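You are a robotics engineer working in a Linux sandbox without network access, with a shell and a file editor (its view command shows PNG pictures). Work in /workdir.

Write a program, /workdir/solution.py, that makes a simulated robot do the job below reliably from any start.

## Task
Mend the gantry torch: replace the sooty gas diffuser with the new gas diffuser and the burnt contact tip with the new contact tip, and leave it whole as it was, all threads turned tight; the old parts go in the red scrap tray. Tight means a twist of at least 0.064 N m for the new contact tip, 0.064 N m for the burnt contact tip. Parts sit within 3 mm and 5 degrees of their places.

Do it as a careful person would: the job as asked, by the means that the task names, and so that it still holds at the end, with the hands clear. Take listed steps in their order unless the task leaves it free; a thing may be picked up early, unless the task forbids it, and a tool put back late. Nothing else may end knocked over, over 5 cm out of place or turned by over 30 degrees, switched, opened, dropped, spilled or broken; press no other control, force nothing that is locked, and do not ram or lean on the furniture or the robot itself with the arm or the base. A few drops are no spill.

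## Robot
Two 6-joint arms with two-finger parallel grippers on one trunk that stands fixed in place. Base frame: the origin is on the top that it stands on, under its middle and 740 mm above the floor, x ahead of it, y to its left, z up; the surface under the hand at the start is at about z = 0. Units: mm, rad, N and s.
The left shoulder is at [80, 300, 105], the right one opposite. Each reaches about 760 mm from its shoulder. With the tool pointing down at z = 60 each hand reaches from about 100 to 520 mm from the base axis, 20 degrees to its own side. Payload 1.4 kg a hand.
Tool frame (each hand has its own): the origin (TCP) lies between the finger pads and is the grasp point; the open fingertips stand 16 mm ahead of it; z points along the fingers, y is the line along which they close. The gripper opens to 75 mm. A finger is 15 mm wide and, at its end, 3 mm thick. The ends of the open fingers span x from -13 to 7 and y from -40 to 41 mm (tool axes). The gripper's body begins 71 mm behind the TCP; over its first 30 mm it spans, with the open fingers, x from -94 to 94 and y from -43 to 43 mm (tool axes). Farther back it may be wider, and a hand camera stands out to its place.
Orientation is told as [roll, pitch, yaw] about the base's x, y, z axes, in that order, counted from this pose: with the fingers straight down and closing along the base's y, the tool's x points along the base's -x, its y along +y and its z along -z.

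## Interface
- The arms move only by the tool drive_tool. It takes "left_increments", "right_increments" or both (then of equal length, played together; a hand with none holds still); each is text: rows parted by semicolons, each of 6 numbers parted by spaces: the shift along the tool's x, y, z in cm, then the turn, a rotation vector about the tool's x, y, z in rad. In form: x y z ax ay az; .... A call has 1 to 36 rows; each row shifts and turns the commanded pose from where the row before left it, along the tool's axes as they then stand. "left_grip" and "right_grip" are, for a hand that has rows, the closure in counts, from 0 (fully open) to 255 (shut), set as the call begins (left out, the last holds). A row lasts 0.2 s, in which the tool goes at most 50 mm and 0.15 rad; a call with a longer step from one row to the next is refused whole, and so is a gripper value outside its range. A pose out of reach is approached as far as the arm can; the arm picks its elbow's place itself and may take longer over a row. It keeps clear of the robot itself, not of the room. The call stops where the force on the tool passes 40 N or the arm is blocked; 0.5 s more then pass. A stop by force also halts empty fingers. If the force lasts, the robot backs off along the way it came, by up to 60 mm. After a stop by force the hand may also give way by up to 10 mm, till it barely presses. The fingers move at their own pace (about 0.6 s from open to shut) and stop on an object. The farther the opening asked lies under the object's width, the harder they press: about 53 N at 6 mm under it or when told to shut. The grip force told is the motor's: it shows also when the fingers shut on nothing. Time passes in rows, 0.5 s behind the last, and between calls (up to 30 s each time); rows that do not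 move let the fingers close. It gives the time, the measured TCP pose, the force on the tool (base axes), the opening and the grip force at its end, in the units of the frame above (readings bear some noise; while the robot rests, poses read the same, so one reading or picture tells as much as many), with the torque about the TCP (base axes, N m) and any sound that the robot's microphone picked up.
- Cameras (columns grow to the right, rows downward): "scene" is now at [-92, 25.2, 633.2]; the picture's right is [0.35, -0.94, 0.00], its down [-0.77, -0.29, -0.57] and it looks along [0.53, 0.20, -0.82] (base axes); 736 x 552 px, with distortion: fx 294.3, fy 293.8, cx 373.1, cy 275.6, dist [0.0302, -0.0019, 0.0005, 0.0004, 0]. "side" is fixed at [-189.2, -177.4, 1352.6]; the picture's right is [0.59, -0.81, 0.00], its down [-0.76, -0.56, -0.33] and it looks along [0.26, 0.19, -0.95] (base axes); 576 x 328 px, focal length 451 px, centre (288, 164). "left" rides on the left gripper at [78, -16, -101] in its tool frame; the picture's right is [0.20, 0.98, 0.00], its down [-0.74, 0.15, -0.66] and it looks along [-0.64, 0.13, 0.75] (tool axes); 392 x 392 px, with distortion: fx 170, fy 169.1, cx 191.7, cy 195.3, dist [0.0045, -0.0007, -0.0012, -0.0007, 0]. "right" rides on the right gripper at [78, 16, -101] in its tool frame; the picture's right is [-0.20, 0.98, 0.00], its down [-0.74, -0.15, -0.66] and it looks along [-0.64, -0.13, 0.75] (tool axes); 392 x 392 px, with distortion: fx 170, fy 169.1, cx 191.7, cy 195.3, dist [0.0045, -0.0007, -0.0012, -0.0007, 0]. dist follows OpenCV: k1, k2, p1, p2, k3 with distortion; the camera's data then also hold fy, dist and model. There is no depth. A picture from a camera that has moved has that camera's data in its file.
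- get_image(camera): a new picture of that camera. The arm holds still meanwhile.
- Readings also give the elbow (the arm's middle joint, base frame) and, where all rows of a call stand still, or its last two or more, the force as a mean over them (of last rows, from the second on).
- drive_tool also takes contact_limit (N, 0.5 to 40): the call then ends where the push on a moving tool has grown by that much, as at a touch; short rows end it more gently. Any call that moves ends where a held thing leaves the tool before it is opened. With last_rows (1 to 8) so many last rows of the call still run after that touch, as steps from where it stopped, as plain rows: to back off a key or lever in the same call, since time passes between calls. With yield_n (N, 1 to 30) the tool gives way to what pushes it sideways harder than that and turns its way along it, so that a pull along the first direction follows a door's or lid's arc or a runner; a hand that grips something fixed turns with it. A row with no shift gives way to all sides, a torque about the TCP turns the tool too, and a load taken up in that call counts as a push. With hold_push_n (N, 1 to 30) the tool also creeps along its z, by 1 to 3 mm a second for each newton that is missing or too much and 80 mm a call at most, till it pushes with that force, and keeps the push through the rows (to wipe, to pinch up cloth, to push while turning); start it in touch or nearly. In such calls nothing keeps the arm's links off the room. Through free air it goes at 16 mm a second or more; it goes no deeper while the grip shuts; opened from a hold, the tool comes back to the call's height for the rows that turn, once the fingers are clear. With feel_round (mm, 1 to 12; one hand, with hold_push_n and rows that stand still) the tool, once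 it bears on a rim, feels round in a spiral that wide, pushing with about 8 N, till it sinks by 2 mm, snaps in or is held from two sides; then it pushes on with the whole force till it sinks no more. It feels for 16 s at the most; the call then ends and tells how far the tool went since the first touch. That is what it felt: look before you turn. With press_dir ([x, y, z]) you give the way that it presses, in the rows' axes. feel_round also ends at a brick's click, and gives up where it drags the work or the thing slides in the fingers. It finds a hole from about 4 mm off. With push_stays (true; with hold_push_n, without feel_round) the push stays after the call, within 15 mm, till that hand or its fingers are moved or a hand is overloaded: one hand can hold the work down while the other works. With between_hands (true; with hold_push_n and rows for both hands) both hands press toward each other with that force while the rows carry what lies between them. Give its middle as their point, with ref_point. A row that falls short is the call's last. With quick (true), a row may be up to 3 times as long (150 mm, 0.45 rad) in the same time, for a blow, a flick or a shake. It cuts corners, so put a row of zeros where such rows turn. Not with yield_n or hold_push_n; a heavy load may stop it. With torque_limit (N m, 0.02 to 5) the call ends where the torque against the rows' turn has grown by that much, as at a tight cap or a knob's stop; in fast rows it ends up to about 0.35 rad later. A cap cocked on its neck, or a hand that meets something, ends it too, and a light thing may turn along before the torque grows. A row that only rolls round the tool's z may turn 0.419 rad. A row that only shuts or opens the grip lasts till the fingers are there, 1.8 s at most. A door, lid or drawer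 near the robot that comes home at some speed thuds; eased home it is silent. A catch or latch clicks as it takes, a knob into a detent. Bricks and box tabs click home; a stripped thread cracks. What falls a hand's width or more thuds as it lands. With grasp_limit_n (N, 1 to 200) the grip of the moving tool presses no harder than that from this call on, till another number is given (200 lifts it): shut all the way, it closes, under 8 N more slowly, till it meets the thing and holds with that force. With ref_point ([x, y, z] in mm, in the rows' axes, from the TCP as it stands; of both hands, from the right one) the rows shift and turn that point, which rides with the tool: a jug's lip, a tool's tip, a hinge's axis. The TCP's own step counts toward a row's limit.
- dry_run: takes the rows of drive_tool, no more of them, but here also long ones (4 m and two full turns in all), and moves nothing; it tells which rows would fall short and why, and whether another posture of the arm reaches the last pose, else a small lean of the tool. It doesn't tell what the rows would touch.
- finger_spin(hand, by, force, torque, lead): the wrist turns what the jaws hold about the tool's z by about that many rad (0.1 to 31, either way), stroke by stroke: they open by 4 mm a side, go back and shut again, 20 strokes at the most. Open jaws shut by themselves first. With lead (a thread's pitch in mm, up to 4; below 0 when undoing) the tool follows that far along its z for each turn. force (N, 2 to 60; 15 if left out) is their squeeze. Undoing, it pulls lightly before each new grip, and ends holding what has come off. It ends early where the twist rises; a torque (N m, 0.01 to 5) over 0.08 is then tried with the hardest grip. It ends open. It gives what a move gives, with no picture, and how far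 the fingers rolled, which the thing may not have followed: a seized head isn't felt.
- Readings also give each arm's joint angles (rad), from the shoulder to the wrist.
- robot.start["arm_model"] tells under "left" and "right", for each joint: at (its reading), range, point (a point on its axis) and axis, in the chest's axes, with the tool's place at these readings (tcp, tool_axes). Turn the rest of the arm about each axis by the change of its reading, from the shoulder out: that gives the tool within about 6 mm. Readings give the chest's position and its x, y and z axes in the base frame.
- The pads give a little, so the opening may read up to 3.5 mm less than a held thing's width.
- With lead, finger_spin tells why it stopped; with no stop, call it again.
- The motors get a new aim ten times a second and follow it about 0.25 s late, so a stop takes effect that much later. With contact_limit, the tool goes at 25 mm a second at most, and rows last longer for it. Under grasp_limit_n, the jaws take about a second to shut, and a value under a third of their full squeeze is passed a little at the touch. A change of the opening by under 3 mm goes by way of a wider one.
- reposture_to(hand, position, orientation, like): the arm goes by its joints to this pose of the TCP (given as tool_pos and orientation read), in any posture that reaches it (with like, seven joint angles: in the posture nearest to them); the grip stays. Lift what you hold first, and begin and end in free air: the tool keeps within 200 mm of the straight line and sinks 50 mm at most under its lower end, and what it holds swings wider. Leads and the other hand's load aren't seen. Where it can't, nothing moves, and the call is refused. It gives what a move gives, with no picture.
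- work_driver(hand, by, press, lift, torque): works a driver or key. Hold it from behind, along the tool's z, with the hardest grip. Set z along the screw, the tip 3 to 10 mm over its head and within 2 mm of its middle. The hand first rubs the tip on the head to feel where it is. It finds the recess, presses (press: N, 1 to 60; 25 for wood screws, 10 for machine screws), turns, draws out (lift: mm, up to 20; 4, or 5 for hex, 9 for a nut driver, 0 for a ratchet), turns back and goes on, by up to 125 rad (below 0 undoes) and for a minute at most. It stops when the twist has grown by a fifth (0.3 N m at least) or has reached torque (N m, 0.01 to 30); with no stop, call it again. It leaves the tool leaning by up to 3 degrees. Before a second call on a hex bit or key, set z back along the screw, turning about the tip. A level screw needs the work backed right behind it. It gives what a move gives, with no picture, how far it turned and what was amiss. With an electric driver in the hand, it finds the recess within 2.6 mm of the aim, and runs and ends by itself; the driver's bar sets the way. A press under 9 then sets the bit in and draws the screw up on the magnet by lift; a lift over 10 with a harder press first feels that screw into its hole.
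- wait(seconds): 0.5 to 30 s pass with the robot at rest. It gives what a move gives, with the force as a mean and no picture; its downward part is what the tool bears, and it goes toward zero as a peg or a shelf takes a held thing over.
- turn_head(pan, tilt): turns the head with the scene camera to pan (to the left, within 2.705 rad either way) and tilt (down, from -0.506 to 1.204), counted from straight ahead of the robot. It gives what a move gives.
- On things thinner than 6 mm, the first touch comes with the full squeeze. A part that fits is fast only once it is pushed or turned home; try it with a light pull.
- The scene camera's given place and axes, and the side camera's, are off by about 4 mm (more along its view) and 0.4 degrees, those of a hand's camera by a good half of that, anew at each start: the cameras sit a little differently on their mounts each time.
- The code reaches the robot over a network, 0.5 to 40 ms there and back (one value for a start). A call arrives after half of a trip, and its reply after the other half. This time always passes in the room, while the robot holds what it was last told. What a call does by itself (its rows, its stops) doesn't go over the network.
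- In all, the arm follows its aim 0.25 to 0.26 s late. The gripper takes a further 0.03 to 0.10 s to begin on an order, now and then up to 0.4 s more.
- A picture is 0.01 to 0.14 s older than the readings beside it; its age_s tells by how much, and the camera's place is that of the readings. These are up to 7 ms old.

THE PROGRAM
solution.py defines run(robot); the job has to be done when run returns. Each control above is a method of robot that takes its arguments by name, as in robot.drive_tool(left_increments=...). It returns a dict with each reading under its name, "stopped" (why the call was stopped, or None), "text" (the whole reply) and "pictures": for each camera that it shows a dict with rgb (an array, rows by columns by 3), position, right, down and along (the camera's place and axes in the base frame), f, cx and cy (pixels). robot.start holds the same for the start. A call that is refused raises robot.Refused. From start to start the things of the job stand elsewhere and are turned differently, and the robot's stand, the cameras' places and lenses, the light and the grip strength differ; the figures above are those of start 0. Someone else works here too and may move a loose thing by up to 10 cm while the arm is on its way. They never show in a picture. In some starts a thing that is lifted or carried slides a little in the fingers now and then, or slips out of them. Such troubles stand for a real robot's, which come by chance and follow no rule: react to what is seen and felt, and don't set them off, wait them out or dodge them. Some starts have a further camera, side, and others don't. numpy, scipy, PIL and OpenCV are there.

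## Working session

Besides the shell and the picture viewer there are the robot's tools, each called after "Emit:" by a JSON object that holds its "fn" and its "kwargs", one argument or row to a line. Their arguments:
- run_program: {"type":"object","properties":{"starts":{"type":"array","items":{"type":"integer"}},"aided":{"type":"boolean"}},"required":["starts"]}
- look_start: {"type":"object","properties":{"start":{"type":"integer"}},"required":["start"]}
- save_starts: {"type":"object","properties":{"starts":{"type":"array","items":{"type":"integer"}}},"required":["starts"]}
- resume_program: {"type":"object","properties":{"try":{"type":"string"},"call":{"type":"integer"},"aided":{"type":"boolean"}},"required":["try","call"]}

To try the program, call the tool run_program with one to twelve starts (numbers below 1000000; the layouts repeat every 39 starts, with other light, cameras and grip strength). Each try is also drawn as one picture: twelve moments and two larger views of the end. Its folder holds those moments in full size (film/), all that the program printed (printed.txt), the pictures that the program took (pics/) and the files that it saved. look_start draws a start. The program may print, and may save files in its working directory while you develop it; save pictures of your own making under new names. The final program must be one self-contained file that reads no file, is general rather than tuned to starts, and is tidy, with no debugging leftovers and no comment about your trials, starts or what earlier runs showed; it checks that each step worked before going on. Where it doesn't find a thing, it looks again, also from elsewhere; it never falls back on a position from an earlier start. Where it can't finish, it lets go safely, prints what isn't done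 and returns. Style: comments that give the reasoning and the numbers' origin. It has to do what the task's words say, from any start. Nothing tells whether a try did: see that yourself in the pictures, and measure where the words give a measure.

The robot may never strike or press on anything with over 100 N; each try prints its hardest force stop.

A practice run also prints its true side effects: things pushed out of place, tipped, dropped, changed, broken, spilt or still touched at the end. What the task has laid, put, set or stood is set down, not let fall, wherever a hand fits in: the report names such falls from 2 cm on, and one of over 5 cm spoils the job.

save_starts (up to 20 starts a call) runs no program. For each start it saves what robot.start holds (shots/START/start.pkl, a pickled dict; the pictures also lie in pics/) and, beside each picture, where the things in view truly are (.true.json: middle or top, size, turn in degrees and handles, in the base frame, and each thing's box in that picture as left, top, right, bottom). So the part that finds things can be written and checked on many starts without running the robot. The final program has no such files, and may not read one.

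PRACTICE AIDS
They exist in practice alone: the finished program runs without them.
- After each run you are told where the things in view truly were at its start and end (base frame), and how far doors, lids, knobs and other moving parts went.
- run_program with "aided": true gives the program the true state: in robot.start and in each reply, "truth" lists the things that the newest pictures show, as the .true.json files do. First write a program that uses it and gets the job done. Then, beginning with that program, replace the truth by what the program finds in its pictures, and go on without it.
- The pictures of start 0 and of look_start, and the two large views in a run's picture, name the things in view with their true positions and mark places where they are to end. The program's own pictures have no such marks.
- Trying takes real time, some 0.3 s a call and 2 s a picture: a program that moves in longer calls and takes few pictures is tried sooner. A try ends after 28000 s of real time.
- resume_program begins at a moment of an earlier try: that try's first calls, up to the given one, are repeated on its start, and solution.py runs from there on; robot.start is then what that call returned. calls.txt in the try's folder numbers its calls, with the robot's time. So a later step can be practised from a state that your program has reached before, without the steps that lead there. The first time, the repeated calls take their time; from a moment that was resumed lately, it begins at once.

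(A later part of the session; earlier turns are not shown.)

```bash
cd /workdir && python3 - <<'E'
import ast,collections
src=open('solution.py').read()
t=ast.parse(src)
defs=[]
for n in ast.walk(t):
    if isinstance(n,(ast.FunctionDef,ast.ClassDef)): defs.append(n.name)
for n in t.body:
    if isinstance(n,ast.Assign):
        for x in n.targets:
            for y in ast.walk(x):
                if isinstance(y,ast.Name): defs.append(y.id)
    if isinstance(n,(ast.Import,ast.ImportFrom)):
        for a in n.names: defs.append((a.asname or a.name).split('.')[0])
use=collections.Counter()
for n in ast.walk(t):
    if isinstance(n,ast.Name) and isinstance(n.ctx,ast.Load): use[n.id]+=1
    if isinstance(n,ast.Attribute): use[n.attr]+=1
print('unused',[d for d in defs if not use[d]])
print('dups',[d for d,c in collections.Counter(defs).items() if c>1])
# unused locals
for f in ast.walk(t):
    if isinstance(f,ast.FunctionDef):
        st=set();ld=set()
        for n in ast.walk(f):
            if isinstance(n,ast.Name):
                (ld if isinstance(n.ctx,ast.Load) else st).add(n.id)
        args={a.arg for a in f.args.args}
        u=(st|args)-ld-{'_','self'}
        if u: print(f.name,u)
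E
sed -n 1,700p solution.py
```

```text
unused ['blend']
dups ['run', '__init__', 'edges', 'likeness', 'overlap', 'solids', 'spheres']
blue_patch {'count'}
copper {'lightness', 'coolness'}
mirroring {'lightness'}
scarlet {'lightness', 'coolness'}
grey {'lightness', 'redness'}
wood {'lightness'}
find_torch {'count'}
likeness {'shown'}
find {'count'}
likeness {'shown'}
"""Mends the gantry torch: nozzle off, burnt tip and sooty diffuser into the scrap tray,
new diffuser on, new tip screwed in tight, nozzle pressed back on.

The arms' readings are off by degrees, while the parts fit within a millimetre or two. So the
hand cameras measure each arm's errors against the torch's blue plate, all through the job,
and all moves are planned in joint angles, where the joints' friction can be allowed for.
Every step checks its result, and after trouble takes up from what is then seen.
"""

import copy
from collections import namedtuple
from contextlib import suppress
from itertools import product

import cv2
import numpy as np
from scipy.linalg import block_diag
from scipy.ndimage import map_coordinates
from scipy.spatial.transform import Rotation

# ---------------------------------------------------------------------------
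# Geometry. Poses are 4x4 matrices, lengths mm, angles rad.
# ---------------------------------------------------------------------------

AHEAD, LEFTWARD, UP = np.eye(3)
FLAT = np.array([1.0, 1.0, 0.0])


def norm(v):
    return np.linalg.norm(v, axis=-1)


def unit(v):
    return v / (norm(v)[..., None] + 1e-12)


def dot(a, b):
    return np.sum(a * b, axis=-1)


def turn(vector):
    """The rotation matrix of a rotation vector."""
    return cv2.Rodrigues(np.asarray(vector, float))[0]


def turn_of(matrix):
    return Rotation.from_matrix(matrix).as_rotvec()


def pose(place=(0, 0, 0), rotation=np.eye(3)):
    result = np.eye(4)
    result[:3, :3], result[:3, 3] = rotation, place
    return result


def inverse(frame):
    return pose(-frame[:3, 3] @ frame[:3, :3], frame[:3, :3].T)


def carry(frame, points):
    """Points given in a frame, as seen from outside it."""
    return np.asarray(points, float) @ frame[:3, :3].T + frame[:3, 3]


def nudge(step):
    """The pose of a step of six numbers: a shift and a rotation vector."""
    return pose(step[:3], turn(step[3:]))


def step_of(frame):
    return np.r_[frame[:3, 3], turn_of(frame[:3, :3])]


def raised(frame, height):
    return pose(UP * height) @ frame


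def spun(frame, centre, angle):
    """A frame turned about the vertical through a point."""
    return pose(centre) @ pose(rotation=turn(UP * angle)) @ pose(-np.asarray(centre)) @ frame


def along(place, axis):
    """The pose of a round part from its foot and its axis."""
    swing = np.cross(UP, axis)
    swing = unit(swing) if norm(swing) > 1e-6 else AHEAD
    return pose(place, turn(swing * np.arccos(np.clip(axis[2], -1, 1))))


def blend(start, end, share):
    step = step_of(inverse(start) @ end)
    return start @ nudge(step * share)


def wrapped(angle, period=2 * np.pi):
    return (angle + period / 2) % period - period / 2


FINGERS_DOWN = np.diag([-1.0, 1.0, -1.0])


def hand_at(place, heading, lean):
    """A tool pose with level jaws whose fingers lean from straight down toward a heading."""
    return pose(place, turn(UP * heading) @ turn(-LEFTWARD * lean) @ FINGERS_DOWN)


def heading_of(hand):
    return np.arctan2(-hand[0, 1], hand[1, 1])


# ---------------------------------------------------------------------------
# The arms' kinematics; lengths from the robot's arm_model. Joints: base yaw,
# shoulder, elbow, wrist pitch, wrist side swing, roll.
# ---------------------------------------------------------------------------

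SIDE = {"left": 1, "right": -1}
UPPER_ARM, FOREARM, FOREARM_BEND = 264.0, np.hypot(245, 60), np.arctan2(60, 245)
WRIST_LINK = 74.0
WRIST_TO_TCP = np.array([-44, 0, -166.3])
LINKS = [(0, 0, 0), (20, 0, 0), (0, 0, UPPER_ARM), (245, 0, 60), (0, 0, -WRIST_LINK), (0, 0, 0)]
JOINT_AXES = [UP, LEFTWARD, LEFTWARD, LEFTWARD, AHEAD, UP]
JOINT_ZERO = np.array([0, 0, np.pi / 2, np.pi / 2, 0, 0])


def forward(angles):
    """Tool pose, and a point and the axis of each joint, from the arm's shoulder."""
    place, rotation, points, axes = np.zeros(3), np.eye(3), [], []
    for link, axis, angle in zip(LINKS, JOINT_AXES, angles - JOINT_ZERO):
        place = place + rotation @ link
        points.append(place)
        axes.append(rotation @ axis)
        rotation = rotation @ turn(axis * angle)
    tool = pose(place + rotation @ WRIST_TO_TCP, rotation @ FINGERS_DOWN)
    return tool, np.array(points), np.array(axes)


def backward(tool):
    """The elbow-up joint angles of a tool pose; None where it is too far."""
    flange = tool[:3, :3] @ FINGERS_DOWN
    wrist = tool[:3, 3] - flange @ WRIST_TO_TCP
    yaw = np.arctan2(wrist[1], wrist[0])
    local = turn(-UP * yaw) @ flange
    pitch = np.arctan2(local[0, 2], local[2, 2])
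    out = np.hypot(wrist[0], wrist[1]) - LINKS[1][0] + WRIST_LINK * np.sin(pitch)
    high = wrist[2] + WRIST_LINK * np.cos(pitch)
    cosine = (out**2 + high**2 - UPPER_ARM**2 - FOREARM**2) / (2 * UPPER_ARM * FOREARM)
    if abs(cosine) > 1:
        return None
    bend = np.arccos(cosine)
    shoulder = np.arctan2(out, high) - np.arctan2(FOREARM * np.sin(bend), UPPER_ARM + FOREARM * cosine)
    elbow = bend + FOREARM_BEND
    return np.array([yaw, shoulder, elbow, pitch + np.pi - shoulder - elbow,
                     -np.arcsin(local[1, 2]), np.arctan2(local[1, 0], local[1, 1])])


def weight_torques(angles):
    """Roughly what the arm's weight puts on each joint (N m). Only its course matters:
    how far it bends each joint is measured."""
    tool, points, axes = forward(angles)
    centres = [(points[1] + points[2]) / 2, (points[2] + points[3]) / 2,
               (points[3] + points[4]) / 2, points[4], points[4] + 70 * tool[:3, 2]]
    masses = np.array([1.5, 1.0, 0.45, 0.4, 0.7])
    borne = masses * (np.arange(6)[:, None] <= np.arange(1, 6))
    moments = borne @ centres - borne.sum(1)[:, None] * points
    return dot(np.cross(moments, -9.81e-3 * UP), axes)


# ---------------------------------------------------------------------------
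# Pictures, and fitting a known outline to their edges
# ---------------------------------------------------------------------------


def given_pose(picture):
    """The camera's pose as the robot tells it; its rounded axes are made square again."""
    u, _, v = np.linalg.svd(np.array([picture["right"], picture["down"], picture["along"]], float).T)
    return pose(picture["position"], u @ v)


class View:
    """A picture with its lens and the best known pose of its camera."""

    def __init__(self, picture, frame):
        self.rgb = picture["rgb"].astype(np.float32)
        self.focal = np.array([picture["f"], picture.get("fy", picture["f"])], float)
        self.centre = np.array([picture["cx"], picture["cy"]]) - 0.5  # to pixel middles
        self.dist = np.array(picture.get("dist", np.zeros(5)), float)
        self.frame = frame

    @property
    def eye(self):
        return self.frame[:3, 3]

    def project(self, points, thing=np.eye(4)):
        """Pixels of points that are given in the frame `thing`."""
        local = carry(inverse(self.frame) @ thing, points)
        depth = np.maximum(local[..., 2], 1.0)
        x, y = np.clip(local[..., 0] / depth, -3, 3), np.clip(local[..., 1] / depth, -3, 3)
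        k1, k2, p1, p2, k3 = self.dist
        r2 = x * x + y * y
        gain = 1 + k1 * r2 + k2 * r2**2 + k3 * r2**3
        return self.centre + self.focal * np.stack(
            [x * gain + 2 * p1 * x * y + p2 * (r2 + 2 * x * x),
             y * gain + p1 * (r2 + 2 * y * y) + 2 * p2 * x * y], -1)

    def ray(self, pixels):
        pixels = np.asarray(pixels, float)
        lens = np.array([[self.focal[0], 0, self.centre[0]], [0, self.focal[1], self.centre[1]], [0, 0, 1]])
        flat = cv2.undistortPoints(pixels.reshape(-1, 1, 2), lens, self.dist).reshape(pixels.shape)
        return np.concatenate([flat, np.ones(pixels.shape[:-1] + (1,))], -1) @ self.frame[:3, :3].T

    def on_level(self, pixels, height):
        ray = self.ray(pixels)
        return self.eye + ray * ((height - self.eye[2]) / ray[..., 2])[..., None]

    def inside(self, pixels, border=3):
        return ((pixels > border) & (pixels < np.array(self.rgb.shape[1::-1]) - 1 - border)).all(-1)

    def colour(self, pixels):
        where = [pixels[..., 1], pixels[..., 0]]
        return np.stack([map_coordinates(self.rgb[..., i], where, order=1, mode="nearest")
                         for i in range(3)], -1)

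    def edges(self, outline, thing, reach, weights=None):
        """Searches across an outline, `reach` pixels each way, for the colour step.

        An outline is points, its tangents there and the outward directions. With weights,
        only a rise of that colour mix toward the outside counts. Gives the edges' pixels,
        their normals, their strength and the colours within and without.
        """
        points, tangents, outward = outline
        pixels = self.project(points, thing)
        normals = unit((self.project(points + 0.1 * tangents, thing) - pixels)[:, ::-1] * [1, -1])
        normals *= np.sign(dot(normals, self.project(points + 0.1 * outward, thing) - pixels))[:, None]
        offsets = np.arange(-reach - 1, reach + 1.01, 0.25)
        colours = self.colour(pixels[:, None] + offsets[:, None] * normals[:, None])
        steps, offsets = colours[:, 8:] - colours[:, :-8], offsets[4:-4]
        steps = norm(steps) if weights is None else steps @ weights
        best = np.argmax(steps * np.exp(-0.5 * (offsets / reach) ** 2), 1)
        strength = steps[np.arange(len(points)), best]
        crest = np.maximum(steps - strength[:, None] / 2, 0) * (abs(offsets - offsets[best, None]) < 1.6)
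        shift = crest @ offsets / (crest.sum(1) + 1e-9)
        found = pixels + shift[:, None] * normals
        strength = strength * (self.inside(found) & (abs(shift) < reach - 0.3))
        return found, normals, strength, self.colour(found - 2 * normals), self.colour(found + 2 * normals)


EDGE_NOISE = 0.4  # px; thrice an edge's own scatter, since neighbouring edges err alike


def match(view, find_edges, thing, doubt, reaches, step=np.zeros(6), blur=1e-3):
    """Fits the pose of a thing to the picture's edges, searching ever closer.

    `doubt` is the covariance of a step in the thing's own frame. find_edges(thing, reach)
    gives model points, their edge pixels and normals. All edges may lie some `blur` pixels
    too far out or in, lest a small thing's seeming size be taken for its distance. Returns
    the step, its covariance and the number of edges that agree with the result.
    """
    prior, state = np.linalg.inv(block_diag(doubt, blur**2)), np.r_[step, 0]
    for reach in reaches:
        points, found, normals = find_edges(thing @ nudge(state[:6]), reach)
        scale = max(EDGE_NOISE, (reach - 2) / 3)
        for _ in range(4):
            frame = thing @ nudge(state[:6])
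            pixels = view.project(points, frame)
            misses = dot(pixels - found, normals) + state[6]
            slopes = np.stack([dot(view.project(points + 0.01 * axis, frame) - pixels, normals) / 0.01
                               for axis in np.eye(3)], -1)
            slopes = np.c_[slopes @ turn(state[3:6]).T, np.cross(points, slopes), np.ones(len(points))]
            weighted = slopes.T / (1 + (misses / scale) ** 2) ** 1.5 / scale**2
            information = weighted @ slopes + prior
            state = state - np.linalg.solve(information, weighted @ misses + prior @ state)
    return state[:6], np.linalg.inv(information)[:6, :6], int(np.sum(abs(misses) < 0.7))


def joined(parts):
    return [np.concatenate(column) for column in zip(*parts)]


def chosen(columns, which):
    return [column[which] for column in columns]


def segment(start, end, count, outward):
    start, end = np.asarray(start, float), np.asarray(end, float)
    points = start + (np.arange(count)[:, None] + 0.5) / count * (end - start)
    return points, np.tile(unit(end - start), (count, 1)), np.tile(outward, (count, 1))


def circle(centre, radius, count=12):
    angles = np.arange(count) * 2 * np.pi / count
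    outward = np.c_[np.cos(angles), np.sin(angles), np.zeros(count)]
    return np.asarray(centre) + radius * outward, np.cross(UP, outward), outward


def silhouette(profile, eye, spacing=1.5):
    """The outline of a solid turned about z, from its (height, radius) profile."""
    profile = np.array([(profile[0][0], 0), *profile, (profile[-1][0], 0)], float)
    runs = np.diff(profile, axis=0)
    faces = unit(np.c_[-runs[:, 1], runs[:, 0]])
    bearing, parts = np.arctan2(eye[1], eye[0]), []
    for (z, r), (dz, dr), (nz, nr) in zip(profile, runs, faces):
        cosine = (nr * r + nz * (z - eye[2])) / (nr * np.hypot(*eye[:2]) + 1e-9)
        if dz > 0.4 and abs(cosine) < 1:
            for angle in bearing + np.arccos(cosine), bearing - np.arccos(cosine):
                out = np.array([np.cos(angle), np.sin(angle), 0])
                parts.append(segment(z * UP + r * out, (z + dz) * UP + (r + dr) * out,
                                     int(np.ceil(dz / spacing)), nr * out + nz * UP))
    for k in range(1, len(profile) - 1):
        if runs[k - 1, 0] * runs[k, 1] < runs[k - 1, 1] * runs[k, 0]:  # a convex rim
            z, r = profile[k]
            points, tangents, out = circle(z * UP, r, max(12, int(2 * np.pi * r / spacing)))
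            below, above = [nr * out + nz * UP for nz, nr in faces[k - 1:k + 1]]
            grazed = dot(below, eye - points) * dot(above, eye - points) < 0
            parts.append(chosen((points, tangents, below + above), grazed))
    points, tangents, outward = joined(parts)
    sight = unit(eye - points)
    return points, tangents, unit(outward - sight * dot(outward, sight)[:, None])


def in_turned(profile, points, margin=0.0):
    heights, radii = np.array(profile, float).T
    radius = np.interp(points[..., 2], heights, radii + margin, left=-1, right=-1)
    return np.hypot(points[..., 0], points[..., 1]) < radius


def hidden(points, eye, solid, start=3.0):
    """Whether the lines of sight to points pass through a solid."""
    lengths = norm(eye - points)[:, None]
    runs = np.minimum(np.arange(start, 220, 1.5), np.maximum(lengths - 30, start))
    return solid(points[:, None] + runs[..., None] * unit(eye - points)[:, None]).any(1)


# ---------------------------------------------------------------------------
# The fingers, as the hand cameras show them (tool frame)
# ---------------------------------------------------------------------------

FULL_OPENING = 75.0
# Corners of a finger's outline: x, distance out from the pad's face, z.
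FINGER_OUTLINE = np.array([(-37.3, 0.3, -26), (-21.3, 0.3, -3), (-5.5, 0, 14.8), (5, 0.2, 15.3),
                           (6.1, 2.4, 14.9), (6.1, 4.3, 5), (5.8, 6.2, -5), (6.6, 7.8, -15), (6, 12.9, -25)])
< truncated lines 353-416 >
...late_edges(view, torch, reach, solid):
    eye = carry(inverse(torch), view.eye)
    outline = plate_outline(eye)
    found, normals, strength, within, without = view.edges(outline, torch, reach, RED_RISE)
    good = (is_blue(within) & (strength > 20) & (without[:, 0] > 0.8 * without[:, 2])
            & ~hidden(outline[0], eye, solid))
    return chosen((outline[0], found, normals), good)


def turned_edges(view, thing, reach, profile, solid, top=np.inf):
    """Edges along the silhouette of a round part up to `top`, but for what `solid` (world frame) hides."""
    eye = carry(inverse(thing), view.eye)
    outline = silhouette(profile, eye)
    beside = outline[0] + 0.7 * outline[2]
    seen = ((outline[0][:, 2] < top) & ~hidden(beside, eye, lambda p: in_turned(profile, p), 0)
            & ~hidden(carry(thing, beside), view.eye, solid, 0))
    if not seen.any():
        return np.zeros((0, 3)), np.zeros((0, 2)), np.zeros((0, 2))
    outline = chosen(outline, seen)
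    found, normals, strength, _, _ = view.edges(outline, thing, reach)
    return chosen((outline[0], found, normals), strength > 18)


def blue_patch(view):
    """The pixels of the largest blue patch that could be the plate, or None.

    The leaflet's drawings of it are smaller, the bench's blue frame is off the table."""
    blue = (view.rgb[..., 2] > 1.4 * view.rgb[..., 0] + 10) & (view.rgb[..., 2] > 45)
    blue = cv2.morphologyEx(blue.astype(np.uint8), cv2.MORPH_OPEN, np.ones((2, 2)))
    count, labels, stats, middles = cv2.connectedComponentsWithStats(blue)
    for label in 1 + np.argsort(-stats[1:, cv2.CC_STAT_AREA])[:8]:
        place = view.on_level(middles[label], PLATE_TOP)
        if stats[label, cv2.CC_STAT_AREA] > 600 and view.ray(middles[label])[2] < 0 and norm(place - 65 * LEFTWARD) < 200:
            return np.argwhere(labels == label)[:, ::-1].astype(np.int32)
    return None


def rough_torch(view, doubt):
    """Where the torch seems to stand in a view that may be ten degrees off: the plate's
    border is drawn to the convex hull of the blue patch."""
    patch = blue_patch(view)
    if patch is None:
        return None
    hull = copy.copy(view)
    hull.rgb = cv2.fillConvexPoly(np.full_like(view.rgb, 255), cv2.convexHull(patch), (0, 0, 0))
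    border = chosen(plate_outline(view.eye), slice(-12 * len(WASHERS)))
    swing = np.cross(unit(np.array([0, 55, PLATE_TOP]) - view.eye), unit(view.ray(patch.mean(0))))
    start = step_of(pose(view.eye) @ pose(rotation=turn(swing)) @ pose(-view.eye))

    def edges(torch, reach):
        found, normals, strength, _, _ = hull.edges(border, torch, reach, RED_RISE)
        return chosen((border[0], found, normals), strength > 50)

    return match(view, edges, np.eye(4), doubt, (40, 25, 15, 8), start)[0]


# ---------------------------------------------------------------------------
# An arm: where it truly is, and how to bring it somewhere
# ---------------------------------------------------------------------------

# How far the command must lead each joint before friction lets it move (rad), and the
# share of that lead which only winds up the gear; both from stepping single joints.
FRICTION_LEAD = np.array([12, 21, 19, 19.5, 20, 17]) * 1e-3
WIND_UP = np.array([0.34, 0.08, 0.03, 0.04, 0.12, 0.07])
JOINT_SETS = np.array(list(product((0, 1), repeat=6)))

# The errors that the hand camera measures against the torch: the joints' zeros, their
# bending under the arm's weight, a small rest that changes with the posture, and the
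# shift and turn of the arm's foot and of the camera's mount.
ZEROS, BENDING, REST, FOOT, MOUNT = (slice(i, i + 6) for i in range(0, 30, 6))
USUAL_ERRORS = np.r_[np.array([0, 0, 0, 0, 0, 0, 0, 1.5, 0, 9, 18, 0]) * 1e-3, np.zeros(18)]
REST_SPREAD = 0.9e-3
ERROR_SPREAD = np.r_[[0.045] * 6, np.array([0.01, 2, 3, 8, 8, 0.01]) * 1e-3, [REST_SPREAD] * 6,
                     20, 10, 8, 0.015, 0.02, 0.015, [2.5] * 3, [0.004] * 3]


class Trouble(Exception):
    """A step did not go as it should."""


class Arm:
    def __init__(self, robot, name):
        self.robot, self.name = robot, name
        self.shoulder_in_base = pose((60, 300 * SIDE[name], 105))
        self.shoulder = self.shoulder_in_base  # in the world frame, once the torch is found
        self.errors, self.doubt = USUAL_ERRORS.copy(), np.diag(ERROR_SPREAD**2)
        self.reply = robot.start
        self.command = self.link = backward(self.tool_reading())
        self.mount = (inverse(self.shoulder_in_base @ self.tool_reading())
                      @ given_pose(robot.start["pictures"][name]))
        self.lead, self.rest_lead = FRICTION_LEAD.copy(), np.zeros(6)
        self.in_step = self.sighted = self.calibrated = False
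        self.troubled = []  # postures in which a step went wrong
        self.trail = []  # the paths by which it has come from its parking place
        self.load = self.held = None  # the part in the fingers, and its pose in the tool frame

    # -- readings and the error model

    def tool_reading(self):
        rotation = Rotation.from_euler("xyz", self.reply[self.name + "_orientation"]).as_matrix()
        return inverse(self.shoulder_in_base) @ pose(self.reply[self.name + "_tool_pos"], rotation @ FINGERS_DOWN)

    @property
    def opening(self):
        return self.reply[self.name + "_grip_width"]

    @property
    def squeezes(self):
        return self.reply[self.name + "_grip_force"] > 3  # open jaws read 0.1 N

    def take(self, reply):
        """Notes a reply's readings. What was known of a joint's rest error fades as it turns."""
        self.reply = reply
        a = reply[self.name + "_joint angles"]
        side = SIDE[self.name]
        told = np.array([-side * a[0], a[1], a[3], a[4], side * (a[5] - np.pi / 2), side * a[6]])
        motors = (backward(self.tool_reading()) + told) / 2  # two readings with noise of their own
        link = motors - WIND_UP * (self.command - motors)
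        kept = np.ones(len(self.errors))
        kept[REST] = 0.85 * np.exp(-abs(link - self.link) / 0.2)
        self.errors *= kept
        self.doubt = self.doubt * np.outer(kept, kept) + np.diag((1 - kept**2) * REST_SPREAD**2)
        self.link = link

    def offsets(self, link):
        return self.errors[ZEROS] + self.errors[REST] + self.errors[BENDING] * weight_torques(link)

    def foot(self):
        return self.shoulder @ nudge(self.errors[FOOT])

    def chain(self, link):
        """The true tool pose, joint points and joint axes at these link angles."""
        tool, points, axes = forward(link + self.offsets(link))
        foot = self.foot()
        return foot @ tool, carry(foot, points), axes @ foot[:3, :3].T

    @property
    def hand(self):
        return self.chain(self.link)[0]

    def camera_on(self, hand):
        return hand @ self.mount @ nudge(self.errors[MOUNT])

    def angles_for(self, hand):
        true = backward(inverse(self.foot()) @ hand)
        return None if true is None else true - self.offsets(true - self.offsets(true))

    def camera_slopes(self):
        """The camera's step (shift of the world's origin, turn) for each of the errors."""
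        hand, points, axes = self.chain(self.link)
        joints = np.c_[np.cross(points, axes), axes].T

        def own_steps(frame):
            rotation = frame[:3, :3]
            return np.block([[rotation, np.cross(frame[:3, 3], rotation.T).T], [np.zeros((3, 3)), rotation]])

        return np.hstack([joints, joints * weight_torques(self.link), joints,
                          own_steps(self.foot()), own_steps(self.camera_on(hand))])

    def learn(self, frame, covariance):
        """Kalman update of the errors from a camera pose that was fitted with their doubt as
        its prior; `covariance` is the doubt that this fit left."""
        slopes = self.camera_slopes()
        before = slopes @ self.doubt @ slopes.T
        gain = self.doubt @ slopes.T @ np.linalg.inv(before)
        for _ in range(3):
            self.errors += gain @ step_of(frame @ inverse(self.camera_on(self.hand)))
        self.doubt -= gain @ (before - covariance) @ gain.T

    def picture(self):
        picture = self.robot.get_image(camera=self.name)["pictures"][self.name]
        return View(picture, self.camera_on(self.hand))

    def find_fingers(self, view):
        """Measures the camera's mount on the open fingers in its picture."""
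        camera = self.mount @ nudge(self.errors[MOUNT])
        frame, view.frame = view.frame, camera
        # The fit moves the fingers in the camera's frame: the mount's step, reversed.
        def edges(moved, reach):
            points, found, normals = finger_edges(view, moved @ inverse(camera), reach)
            return carry(inverse(camera), points), found, normals

        before = self.doubt[MOUNT, MOUNT]
        step, covariance, count = match(view, edges, camera, before, (8, 6, 4, 3, 2.5))
        view.frame = frame
        if count < 50:
            return False
        gain = self.doubt[:, MOUNT] @ np.linalg.inv(before)
        self.errors -= gain @ step
        self.doubt -= gain @ (before - covariance) @ gain.T
        view.frame = self.camera_on(self.hand)
        return True

    # -- moving

    def rows(self, commands):
        """The arguments of drive_tool or dry_run that lead through joint commands."""
        tools = [forward(angles)[0] for angles in [self.command, *commands]]
        steps = [step_of(inverse(a) @ b) * [0.1, 0.1, 0.1, 1, 1, 1] for a, b in zip(tools, tools[1:])]
        return {self.name + "_increments": "; ".join(" ".join(f"{v:.6f}" for v in s) for s in steps)}

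    def allows(self, path, hands):
        """Whether the robot would let the arm along a path, and on through some hand poses,
        without meeting itself."""
        picks = np.unique(np.linspace(len(path) - 1, 0, 36 - len(hands)).round().astype(int))
        links = [path[i] for i in picks] + [self.angles_for(hand) for hand in hands]
        return (all(link is not None for link in links)
                and "fall short" not in self.robot.dry_run(**self.rows(links))["text"])

    def send(self, commands, closure=None, **options):
        """Plays joint commands as rows of drive_tool."""
        rows, ahead = [self.command], list(commands)
        while ahead:
            step = step_of(inverse(forward(rows[-1])[0]) @ forward(ahead[0])[0])
            if norm(step[:3]) > 45 or norm(step[3:]) > 0.14 or abs(ahead[0] - rows[-1]).max() > 0.15:
                ahead.insert(0, (rows[-1] + ahead[0]) / 2)  # too long for one row
            else:
                rows.append(ahead.pop(0))
        if closure is not None:
            options[self.name + "_grip"] = int(closure)
        for first in range(1, len(rows), 36):
            reply = self.robot.drive_tool(**self.rows(rows[first:first + 36]), **options)
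            if reply["stopped"]:
                self.lose_step(reply)
                raise Trouble(f"the {self.name} arm stopped: {reply['stopped']}")
            if "out of reach" in reply["text"]:  # a row that falls short ends the call too
                self.lose_step(reply)
                if abs(rows[-1] - self.link).max() > 0.04:  # more than friction's lead is missing
                    raise Trouble(f"the {self.name} arm would meet the robot")
                return
            self.command = rows[first:first + 36][-1]
            self.take(reply)

    def lose_step(self, reply):
        """After a call that ended early the robot holds about where it is."""
        self.reply = reply
        self.command = backward(self.tool_reading())
        self.take(reply)
        self.in_step = False

    def get_in_step(self):
        """Rows only shift the command; this sets it outright. For free air."""
        tool = self.shoulder_in_base @ forward(self.link)[0]
        self.in_step = True
        try:
            reply = self.robot.reposture_to(
                hand=self.name, position=list(tool[:3, 3]),
                orientation=list(Rotation.from_matrix(tool[:3, :3] @ FINGERS_DOWN).as_euler("xyz")))
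        except self.robot.Refused:
            return  # what is left of the difference is learnt as the lead at rest
        self.command = self.link
        self.take(reply)

    def follow(self, path, free=True, **options):
        """Leads the joints along link angles, each by its friction's lead, and then lets the
        command fall back so that friction holds them. Free moves refine the leads."""
        path = np.array([self.link, *path])
        ways = np.sign(np.diff(path, axis=0)) * (np.ptp(path, axis=0) > 1.5e-3)
        commands = [path[0] + self.rest_lead + 0.8 * ways[0] * self.lead]
        commands += list(path[1:] + self.rest_lead + ways * self.lead)
        commands += [commands[-1]] * 2 + [path[-1] + self.rest_lead]
        self.send(commands, **options)
        if free and "leant on" in self.reply["text"]:
            raise Trouble(f"the {self.name} arm leans on something")
        if free:
            tail = np.array([np.argmax(np.r_[way[::-1] != way[-1], True]) for way in ways.T])
            travel = abs(path[-1] - path[len(path) - 1 - tail, np.arange(6)])
            short = np.clip(path[-1] - self.link, -0.012, 0.012) * (ways[-1] != 0)
            self.rest_lead += 0.3 * short * np.where(travel > 0.012, 1, 0.5)
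            self.lead = np.clip(self.lead + 0.12 * short * ways[-1], 0.7 * FRICTION_LEAD, 1.4 * FRICTION_LEAD)

    def line(self, start, end, stride=25.0):
        """Link angles along the straight line between hand poses, `stride` mm to a row."""
        step = step_of(inverse(start) @ end)
        count = int(max(norm(step[:3]), 250 * norm(step[3:])) / stride) + 1
        return [self.angles_for(start @ nudge(step * (i + 1) / count)) for i in range(count)]

    def move(self, *hands, stride=25.0, **options):
        stops = [self.hand, *hands]
        path = [angles for a, b in zip(stops, stops[1:]) for angles in self.line(a, b, stride)]
        if any(angles is None for angles in path):
            raise Trouble(f"a place is too far for the {self.name} arm")
        self.follow(path, **options)

    def settle(self, hand, within=0.6, point=(0, 0, 0), height=1.5):
        """Brings a point of the tool to where it lies in this hand pose: `within` so many mm
        across and `height` mm in height, the tool's tilt within 0.025 rad.

        Every joint that moves slips by some mrad at random, which is most of a millimetre at
        the tool. So each trim uses the set of joints that leaves the least expected error.
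        """
        goal, leads = carry(hand, point), (self.lead.copy(), self.rest_lead.copy())
        weights = within / np.array([within, within, height, 0.025, 0.025, 0.04])
        for _ in range(8):
            now, points, axes = self.chain(self.link)
            miss = weights * np.r_[goal - carry(now, point), turn_of(hand[:3, :3] @ now[:3, :3].T)]
            if max(norm(miss[:2]), abs(miss[2]), norm(miss[3:])) < within:
```

Emit:
{"fn": "run_program", "kwargs": {
  "starts": [400,403,406,409,412,415,418,421,424,427,430,433]
}}

```text
start 400: the program ran to its end; ended at 1173 s after 594 calls; force stops 0; side effects: none; picture: runs/066_start400/film.png
truly, at the start (base frame, mm): new gas diffuser middle [346.0, 76.0, 10.0], turned 73.0 degrees; new contact tip middle [256.0, -132.0, 23.0], turned 15.0 degrees; long copper nozzle middle [280.0, -40.0, 103.0], turned -90.0 degrees; burnt contact tip middle [280.0, -40.0, 117.0], turned -90.0 degrees; scrap top [270.0, 260.0, 4.0], turned -90.0 degrees; red scrap tray middle [270.0, 260.0, 16.0], turned -90.0 degrees; leaflet middle [520.0, 88.0, 133.0], turned -93.0 degrees
truly, at the end (base frame, mm): new gas diffuser middle [280.0, -40.0, 89.0], turned 59.0 degrees; new contact tip middle [280.0, -40.0, 117.0], turned 24.0 degrees; long copper nozzle middle [281.0, -39.0, 103.0], turned -86.0 degrees; sooty gas diffuser middle [269.0, 290.0, 14.0], turned -50.0 degrees; burnt contact tip middle [269.0, 232.0, 27.0], turned -16.0 degrees; scrap top [270.0, 260.0, 4.0], turned -90.0 degrees; red scrap tray middle [270.0, 260.0, 16.0], turned -90.0 degrees
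The torch is mended.

start 403: the program ran to its end; ended at 972 s after 465 calls; force stops 0; side effects: none; picture: runs/066_start403/film.png
truly, at the start (base frame, mm): new gas diffuser middle [184.0, 42.0, 10.0], turned 38.0 degrees; new contact tip middle [304.0, -172.0, 23.0], turned -103.0 degrees; long copper nozzle middle [280.0, -40.0, 103.0], turned -90.0 degrees; scrap top [270.0, 260.0, 4.0], turned -90.0 degrees; red scrap tray middle [270.0, 260.0, 16.0], turned -90.0 degrees; leaflet middle [474.0, -77.0, 133.0], turned -87.0 degrees
truly, at the end (base frame, mm): new gas diffuser middle [280.0, -40.0, 89.0], turned 23.0 degrees; new contact tip middle [280.0, -40.0, 117.0], turned -93.0 degrees; long copper nozzle middle [280.0, -40.0, 103.0], turned -90.0 degrees; sooty gas diffuser middle [270.0, 291.0, 14.0], turned -75.0 degrees; burnt contact tip middle [267.0, 231.0, 27.0], turned 12.0 degrees; scrap top [270.0, 260.0, 4.0], turned -90.0 degrees; red scrap tray middle [270.0, 260.0, 16.0], turned -90.0 degrees; leaflet middle [474.0, -77.0, 133.0], turned -87.0 degrees
The torch is mended.

start 406: the program ran to its end; ended at 1592 s after 818 calls; force stops 0; side effects: none; picture: runs/066_start406/film.png
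truly, at the start (base frame, mm): new gas diffuser middle [189.0, -250.0, 10.0], turned -127.0 degrees; new contact tip middle [140.0, -201.0, 23.0], turned -16.0 degrees; long copper nozzle middle [230.0, -140.0, 103.0], turned -90.0 degrees; scrap top [220.0, 160.0, 4.0], turned -90.0 degrees; red scrap tray middle [220.0, 160.0, 16.0], turned -90.0 degrees; leaflet middle [459.0, -74.0, 133.0], turned -91.0 degrees
truly, at the end (base frame, mm): new gas diffuser middle [104.0, -260.0, 10.0], turned -126.0 degrees; new contact tip middle [140.0, -201.0, 23.0], turned -16.0 degrees; long copper nozzle middle [123.0, 21.0, 38.0], turned -90.0 degrees; sooty gas diffuser middle [222.0, 160.0, 14.0], turned -45.0 degrees; burnt contact tip middle [221.0, 132.0, 27.0], turned -120.0 degrees; scrap top [220.0, 160.0, 4.0], turned -90.0 degrees; red scrap tray middle [220.0, 160.0, 16.0], turned -90.0 degrees; leaflet middle [459.0, -74.0, 133.0], turned -91.0 degrees
Trouble in the step 'fit the new gas diffuser': no good grip on the new gas diffuser is found
Trouble in the step 'fit the new gas diffuser': no good grip on the new gas diffuser is found
Trouble in the step 'fit the new gas diffuser': the new gas diffuser is not to be found
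Trouble in the step 'fit the new gas diffuser': the new gas diffuser is not to be found
Trouble in the step 'fit the new gas diffuser': the right arm would meet the robot
Trouble in the step 'fit the new gas diffuser': the right arm would meet the robot
Not done: fit the new gas diffuser; screw the new contact tip in tight; put the nozzle back on; check the scrap and take the hands clear

start 409: the program ran to its end; ended at 1134 s after 560 calls; force stops 0; side effects: none; picture: runs/066_start409/film.png
truly, at the start (base frame, mm): new gas diffuser middle [227.0, -189.0, 10.0], turned 94.0 degrees; new contact tip middle [246.0, -114.0, 23.0], turned -51.0 degrees; long copper nozzle middle [280.0, -40.0, 103.0], turned -90.0 degrees; scrap top [270.0, 260.0, 4.0], turned -90.0 degrees; red scrap tray middle [270.0, 260.0, 16.0], turned -90.0 degrees; leaflet middle [482.0, 84.0, 133.0], turned -78.0 degrees
truly, at the end (base frame, mm): new gas diffuser middle [280.0, -40.0, 89.0], turned 141.0 degrees; new contact tip middle [280.0, -40.0, 117.0], turned -38.0 degrees; long copper nozzle middle [280.0, -40.0, 103.0], turned -91.0 degrees; sooty gas diffuser middle [271.0, 235.0, 14.0], turned -31.0 degrees; burnt contact tip middle [269.0, 292.0, 27.0], turned 15.0 degrees; scrap top [270.0, 260.0, 4.0], turned -90.0 degrees; red scrap tray middle [270.0, 260.0, 16.0], turned -90.0 degrees; leaflet middle [482.0, 84.0, 133.0], turned -78.0 degrees
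The torch is mended.

start 412: the program ran to its end; ended at 985 s after 472 calls; force stops 0; side effects: none; picture: runs/066_start412/film.png
truly, at the start (base frame, mm): new gas diffuser middle [152.0, -9.0, 10.0], turned 5.0 degrees; new contact tip middle [116.0, -100.0, 23.0], turned -72.0 degrees; long copper nozzle middle [280.0, 60.0, 103.0], turned -90.0 degrees; scrap top [270.0, 360.0, 4.0], turned -90.0 degrees; red scrap tray middle [270.0, 360.0, 16.0], turned -90.0 degrees; leaflet middle [530.0, 123.0, 133.0], turned -103.0 degrees
truly, at the end (base frame, mm): new gas diffuser middle [280.0, 60.0, 89.0], turned 21.0 degrees; new contact tip middle [280.0, 60.0, 117.0], turned -82.0 degrees; long copper nozzle middle [281.0, 60.0, 103.0], turned -91.0 degrees; sooty gas diffuser middle [273.0, 332.0, 14.0], turned 1.0 degrees; burnt contact tip middle [272.0, 389.0, 27.0], turned 15.0 degrees; scrap top [270.0, 360.0, 4.0], turned -90.0 degrees; red scrap tray middle [270.0, 360.0, 16.0], turned -90.0 degrees; leaflet middle [530.0, 123.0, 133.0], turned -103.0 degrees
The torch is mended.

start 415: the program ran to its end; ended at 962 s after 456 calls; force stops 0; side effects: none; picture: runs/066_start415/film.png
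truly, at the start (base frame, mm): new gas diffuser middle [96.0, -139.0, 10.0], turned 133.0 degrees; new contact tip middle [278.0, -232.0, 23.0], turned 36.0 degrees; long copper nozzle middle [280.0, -140.0, 103.0], turned -90.0 degrees; burnt contact tip middle [280.0, -140.0, 117.0], turned -90.0 degrees; scrap top [270.0, 160.0, 4.0], turned -90.0 degrees; leaflet middle [498.0, -192.0, 133.0], turned -93.0 degrees; red scrap tray middle [270.0, 160.0, 16.0], turned -90.0 degrees
truly, at the end (base frame, mm): new gas diffuser middle [280.0, -140.0, 89.0], turned 134.0 degrees; long copper nozzle middle [281.0, -139.0, 103.0], turned -90.0 degrees; sooty gas diffuser middle [272.0, 190.0, 14.0], turned -32.0 degrees; burnt contact tip middle [266.0, 130.0, 27.0], turned -16.0 degrees; scrap top [270.0, 160.0, 4.0], turned -90.0 degrees; red scrap tray middle [270.0, 160.0, 16.0], turned -90.0 degrees; leaflet middle [498.0, -192.0, 133.0], turned -93.0 degrees
The torch is mended.

start 418: the program ran to its end; ended at 959 s after 458 calls; force stops 0; side effects: none; picture: runs/066_start418/film.png
truly, at the start (base frame, mm): new gas diffuser middle [212.0, -221.0, 10.0], turned 74.0 degrees; new contact tip middle [151.0, -186.0, 23.0], turned -91.0 degrees; long copper nozzle middle [280.0, -140.0, 103.0], turned -90.0 degrees; scrap top [270.0, 160.0, 4.0], turned -90.0 degrees; red scrap tray middle [270.0, 160.0, 16.0], turned -90.0 degrees; leaflet middle [509.0, -9.0, 133.0], turned -88.0 degrees
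truly, at the end (base frame, mm): new gas diffuser middle [280.0, -140.0, 89.0], turned 120.0 degrees; long copper nozzle middle [281.0, -140.0, 103.0], turned -91.0 degrees; sooty gas diffuser middle [274.0, 188.0, 14.0], turned -30.0 degrees; burnt contact tip middle [270.0, 133.0, 27.0], turned 0.0 degrees; scrap top [270.0, 160.0, 4.0], turned -90.0 degrees; red scrap tray middle [270.0, 160.0, 16.0], turned -90.0 degrees
The torch is mended.

start 421: the program ran to its end; ended at 1106 s after 527 calls; force stops 0; side effects: none; picture: runs/066_start421/film.png
truly, at the start (base frame, mm): new gas diffuser middle [179.0, -236.0, 10.0], turned 7.0 degrees; new contact tip middle [281.0, -12.0, 23.0], turned 32.0 degrees; long copper nozzle middle [280.0, 60.0, 103.0], turned -90.0 degrees; scrap top [270.0, 360.0, 4.0], turned -90.0 degrees; red scrap tray middle [270.0, 360.0, 16.0], turned -90.0 degrees; leaflet middle [442.0, 92.0, 133.0], turned -89.0 degrees
truly, at the end (base frame, mm): new gas diffuser middle [280.0, 60.0, 89.0], turned -24.0 degrees; new contact tip middle [280.0, 60.0, 117.0], turned 34.0 degrees; long copper nozzle middle [280.0, 60.0, 103.0], turned -90.0 degrees; sooty gas diffuser middle [272.0, 360.0, 14.0], turned 16.0 degrees; burnt contact tip middle [280.0, 401.0, 10.0], turned -33.0 degrees; scrap top [270.0, 360.0, 4.0], turned -90.0 degrees; red scrap tray middle [270.0, 360.0, 16.0], turned -90.0 degrees; leaflet middle [442.0, 92.0, 133.0], turned -89.0 degrees
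The torch is mended.

start 424: the program ran to its end; ended at 1232 s after 619 calls; force stops 0; side effects: none; picture: runs/066_start424/film.png
truly, at the start (base frame, mm): new gas diffuser middle [328.0, -175.0, 10.0], turned -65.0 degrees; new contact tip middle [352.0, 18.0, 23.0], turned -160.0 degrees; long copper nozzle middle [280.0, -40.0, 103.0], turned -90.0 degrees; scrap top [270.0, 260.0, 4.0], turned -90.0 degrees; red scrap tray middle [270.0, 260.0, 16.0], turned -90.0 degrees; leaflet middle [517.0, -22.0, 133.0], turned -77.0 degrees
truly, at the end (base frame, mm): new gas diffuser middle [280.0, -40.0, 89.0], turned -50.0 degrees; new contact tip middle [280.0, -40.0, 117.0], turned -179.0 degrees; long copper nozzle middle [280.0, -40.0, 103.0], turned -90.0 degrees; sooty gas diffuser middle [277.0, 294.0, 14.0], turned -77.0 degrees; burnt contact tip middle [276.0, 232.0, 27.0], turned -75.0 degrees; scrap top [270.0, 260.0, 4.0], turned -90.0 degrees; red scrap tray middle [270.0, 260.0, 16.0], turned -90.0 degrees
Trouble in the step 'take the nozzle off': the right arm stopped: stopped in row 13 (right hand): the held thing left the tool; the commanded pose is now the measured one
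Trouble in the step 'take the nozzle off': the right arm stopped: stopped in row 12 (right hand): the held thing left the tool; the commanded pose is now the measured one
The torch is mended.

start 427: the program ran to its end; ended at 991 s after 475 calls; force stops 0; side effects: none; picture: runs/066_start427/film.png
truly, at the start (base frame, mm): new gas diffuser middle [352.0, -25.0, 10.0], turned 109.0 degrees; new contact tip middle [312.0, -187.0, 23.0], turned -20.0 degrees; long copper nozzle middle [280.0, -40.0, 103.0], turned -90.0 degrees; scrap top [270.0, 260.0, 4.0], turned -90.0 degrees; red scrap tray middle [270.0, 260.0, 16.0], turned -90.0 degrees; leaflet middle [515.0, 97.0, 133.0], turned -88.0 degrees
truly, at the end (base frame, mm): new gas diffuser middle [280.0, -40.0, 89.0], turned 96.0 degrees; new contact tip middle [280.0, -40.0, 117.0], turned -8.0 degrees; long copper nozzle middle [280.0, -40.0, 103.0], turned -91.0 degrees; sooty gas diffuser middle [273.0, 290.0, 14.0], turned -76.0 degrees; burnt contact tip middle [270.0, 228.0, 27.0], turned 20.0 degrees; scrap top [273.0, 259.0, 4.0], turned -90.0 degrees; red scrap tray middle [273.0, 259.0, 16.0], turned -90.0 degrees; leaflet middle [515.0, 97.0, 133.0], turned -88.0 degrees
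The torch is mended.

start 430: the program ran to its end; ended at 1086 s after 515 calls; force stops 0; side effects: none; picture: runs/066_start430/film.png
truly, at the start (base frame, mm): new gas diffuser middle [172.0, -250.0, 10.0], turned -123.0 degrees; new contact tip middle [305.0, -321.0, 6.0], turned -100.0 degrees; long copper nozzle middle [230.0, -90.0, 103.0], turned -90.0 degrees; scrap top [220.0, 210.0, 4.0], turned -90.0 degrees; leaflet middle [454.0, -131.0, 133.0], turned -100.0 degrees; red scrap tray middle [220.0, 210.0, 16.0], turned -90.0 degrees
truly, at the end (base frame, mm): new gas diffuser middle [230.0, -90.0, 89.0], turned -48.0 degrees; new contact tip middle [230.0, -90.0, 117.0], turned -75.0 degrees; long copper nozzle middle [230.0, -90.0, 103.0], turned -91.0 degrees; sooty gas diffuser middle [222.0, 243.0, 14.0], turned -104.0 degrees; burnt contact tip middle [223.0, 178.0, 27.0], turned -106.0 degrees; scrap top [220.0, 210.0, 4.0], turned -90.0 degrees; red scrap tray middle [220.0, 210.0, 16.0], turned -90.0 degrees; leaflet middle [455.0, -130.0, 133.0], turned -100.0 degrees
The torch is mended.

start 433: the program ran to its end; ended at 1010 s after 476 calls; force stops 0; side effects: none; picture: runs/066_start433/film.png
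truly, at the start (base frame, mm): new gas diffuser middle [200.0, -356.0, 10.0], turned -46.0 degrees; new contact tip middle [169.0, -131.0, 6.0], turned -56.0 degrees; long copper nozzle middle [280.0, -140.0, 103.0], turned -90.0 degrees; scrap top [270.0, 160.0, 4.0], turned -90.0 degrees; red scrap tray middle [270.0, 160.0, 16.0], turned -90.0 degrees; leaflet middle [464.0, -97.0, 133.0], turned -94.0 degrees
truly, at the end (base frame, mm): new gas diffuser middle [280.0, -140.0, 89.0], turned -47.0 degrees; new contact tip middle [280.0, -140.0, 117.0], turned -150.0 degrees; long copper nozzle middle [280.0, -140.0, 103.0], turned -79.0 degrees; sooty gas diffuser middle [273.0, 161.0, 14.0], turned -43.0 degrees; burnt contact tip middle [275.0, 133.0, 27.0], turned -121.0 degrees; scrap top [270.0, 161.0, 4.0], turned -90.0 degrees; red scrap tray middle [270.0, 161.0, 16.0], turned -90.0 degrees; leaflet middle [464.0, -97.0, 133.0], turned -94.0 degrees
The torch is mended.
```

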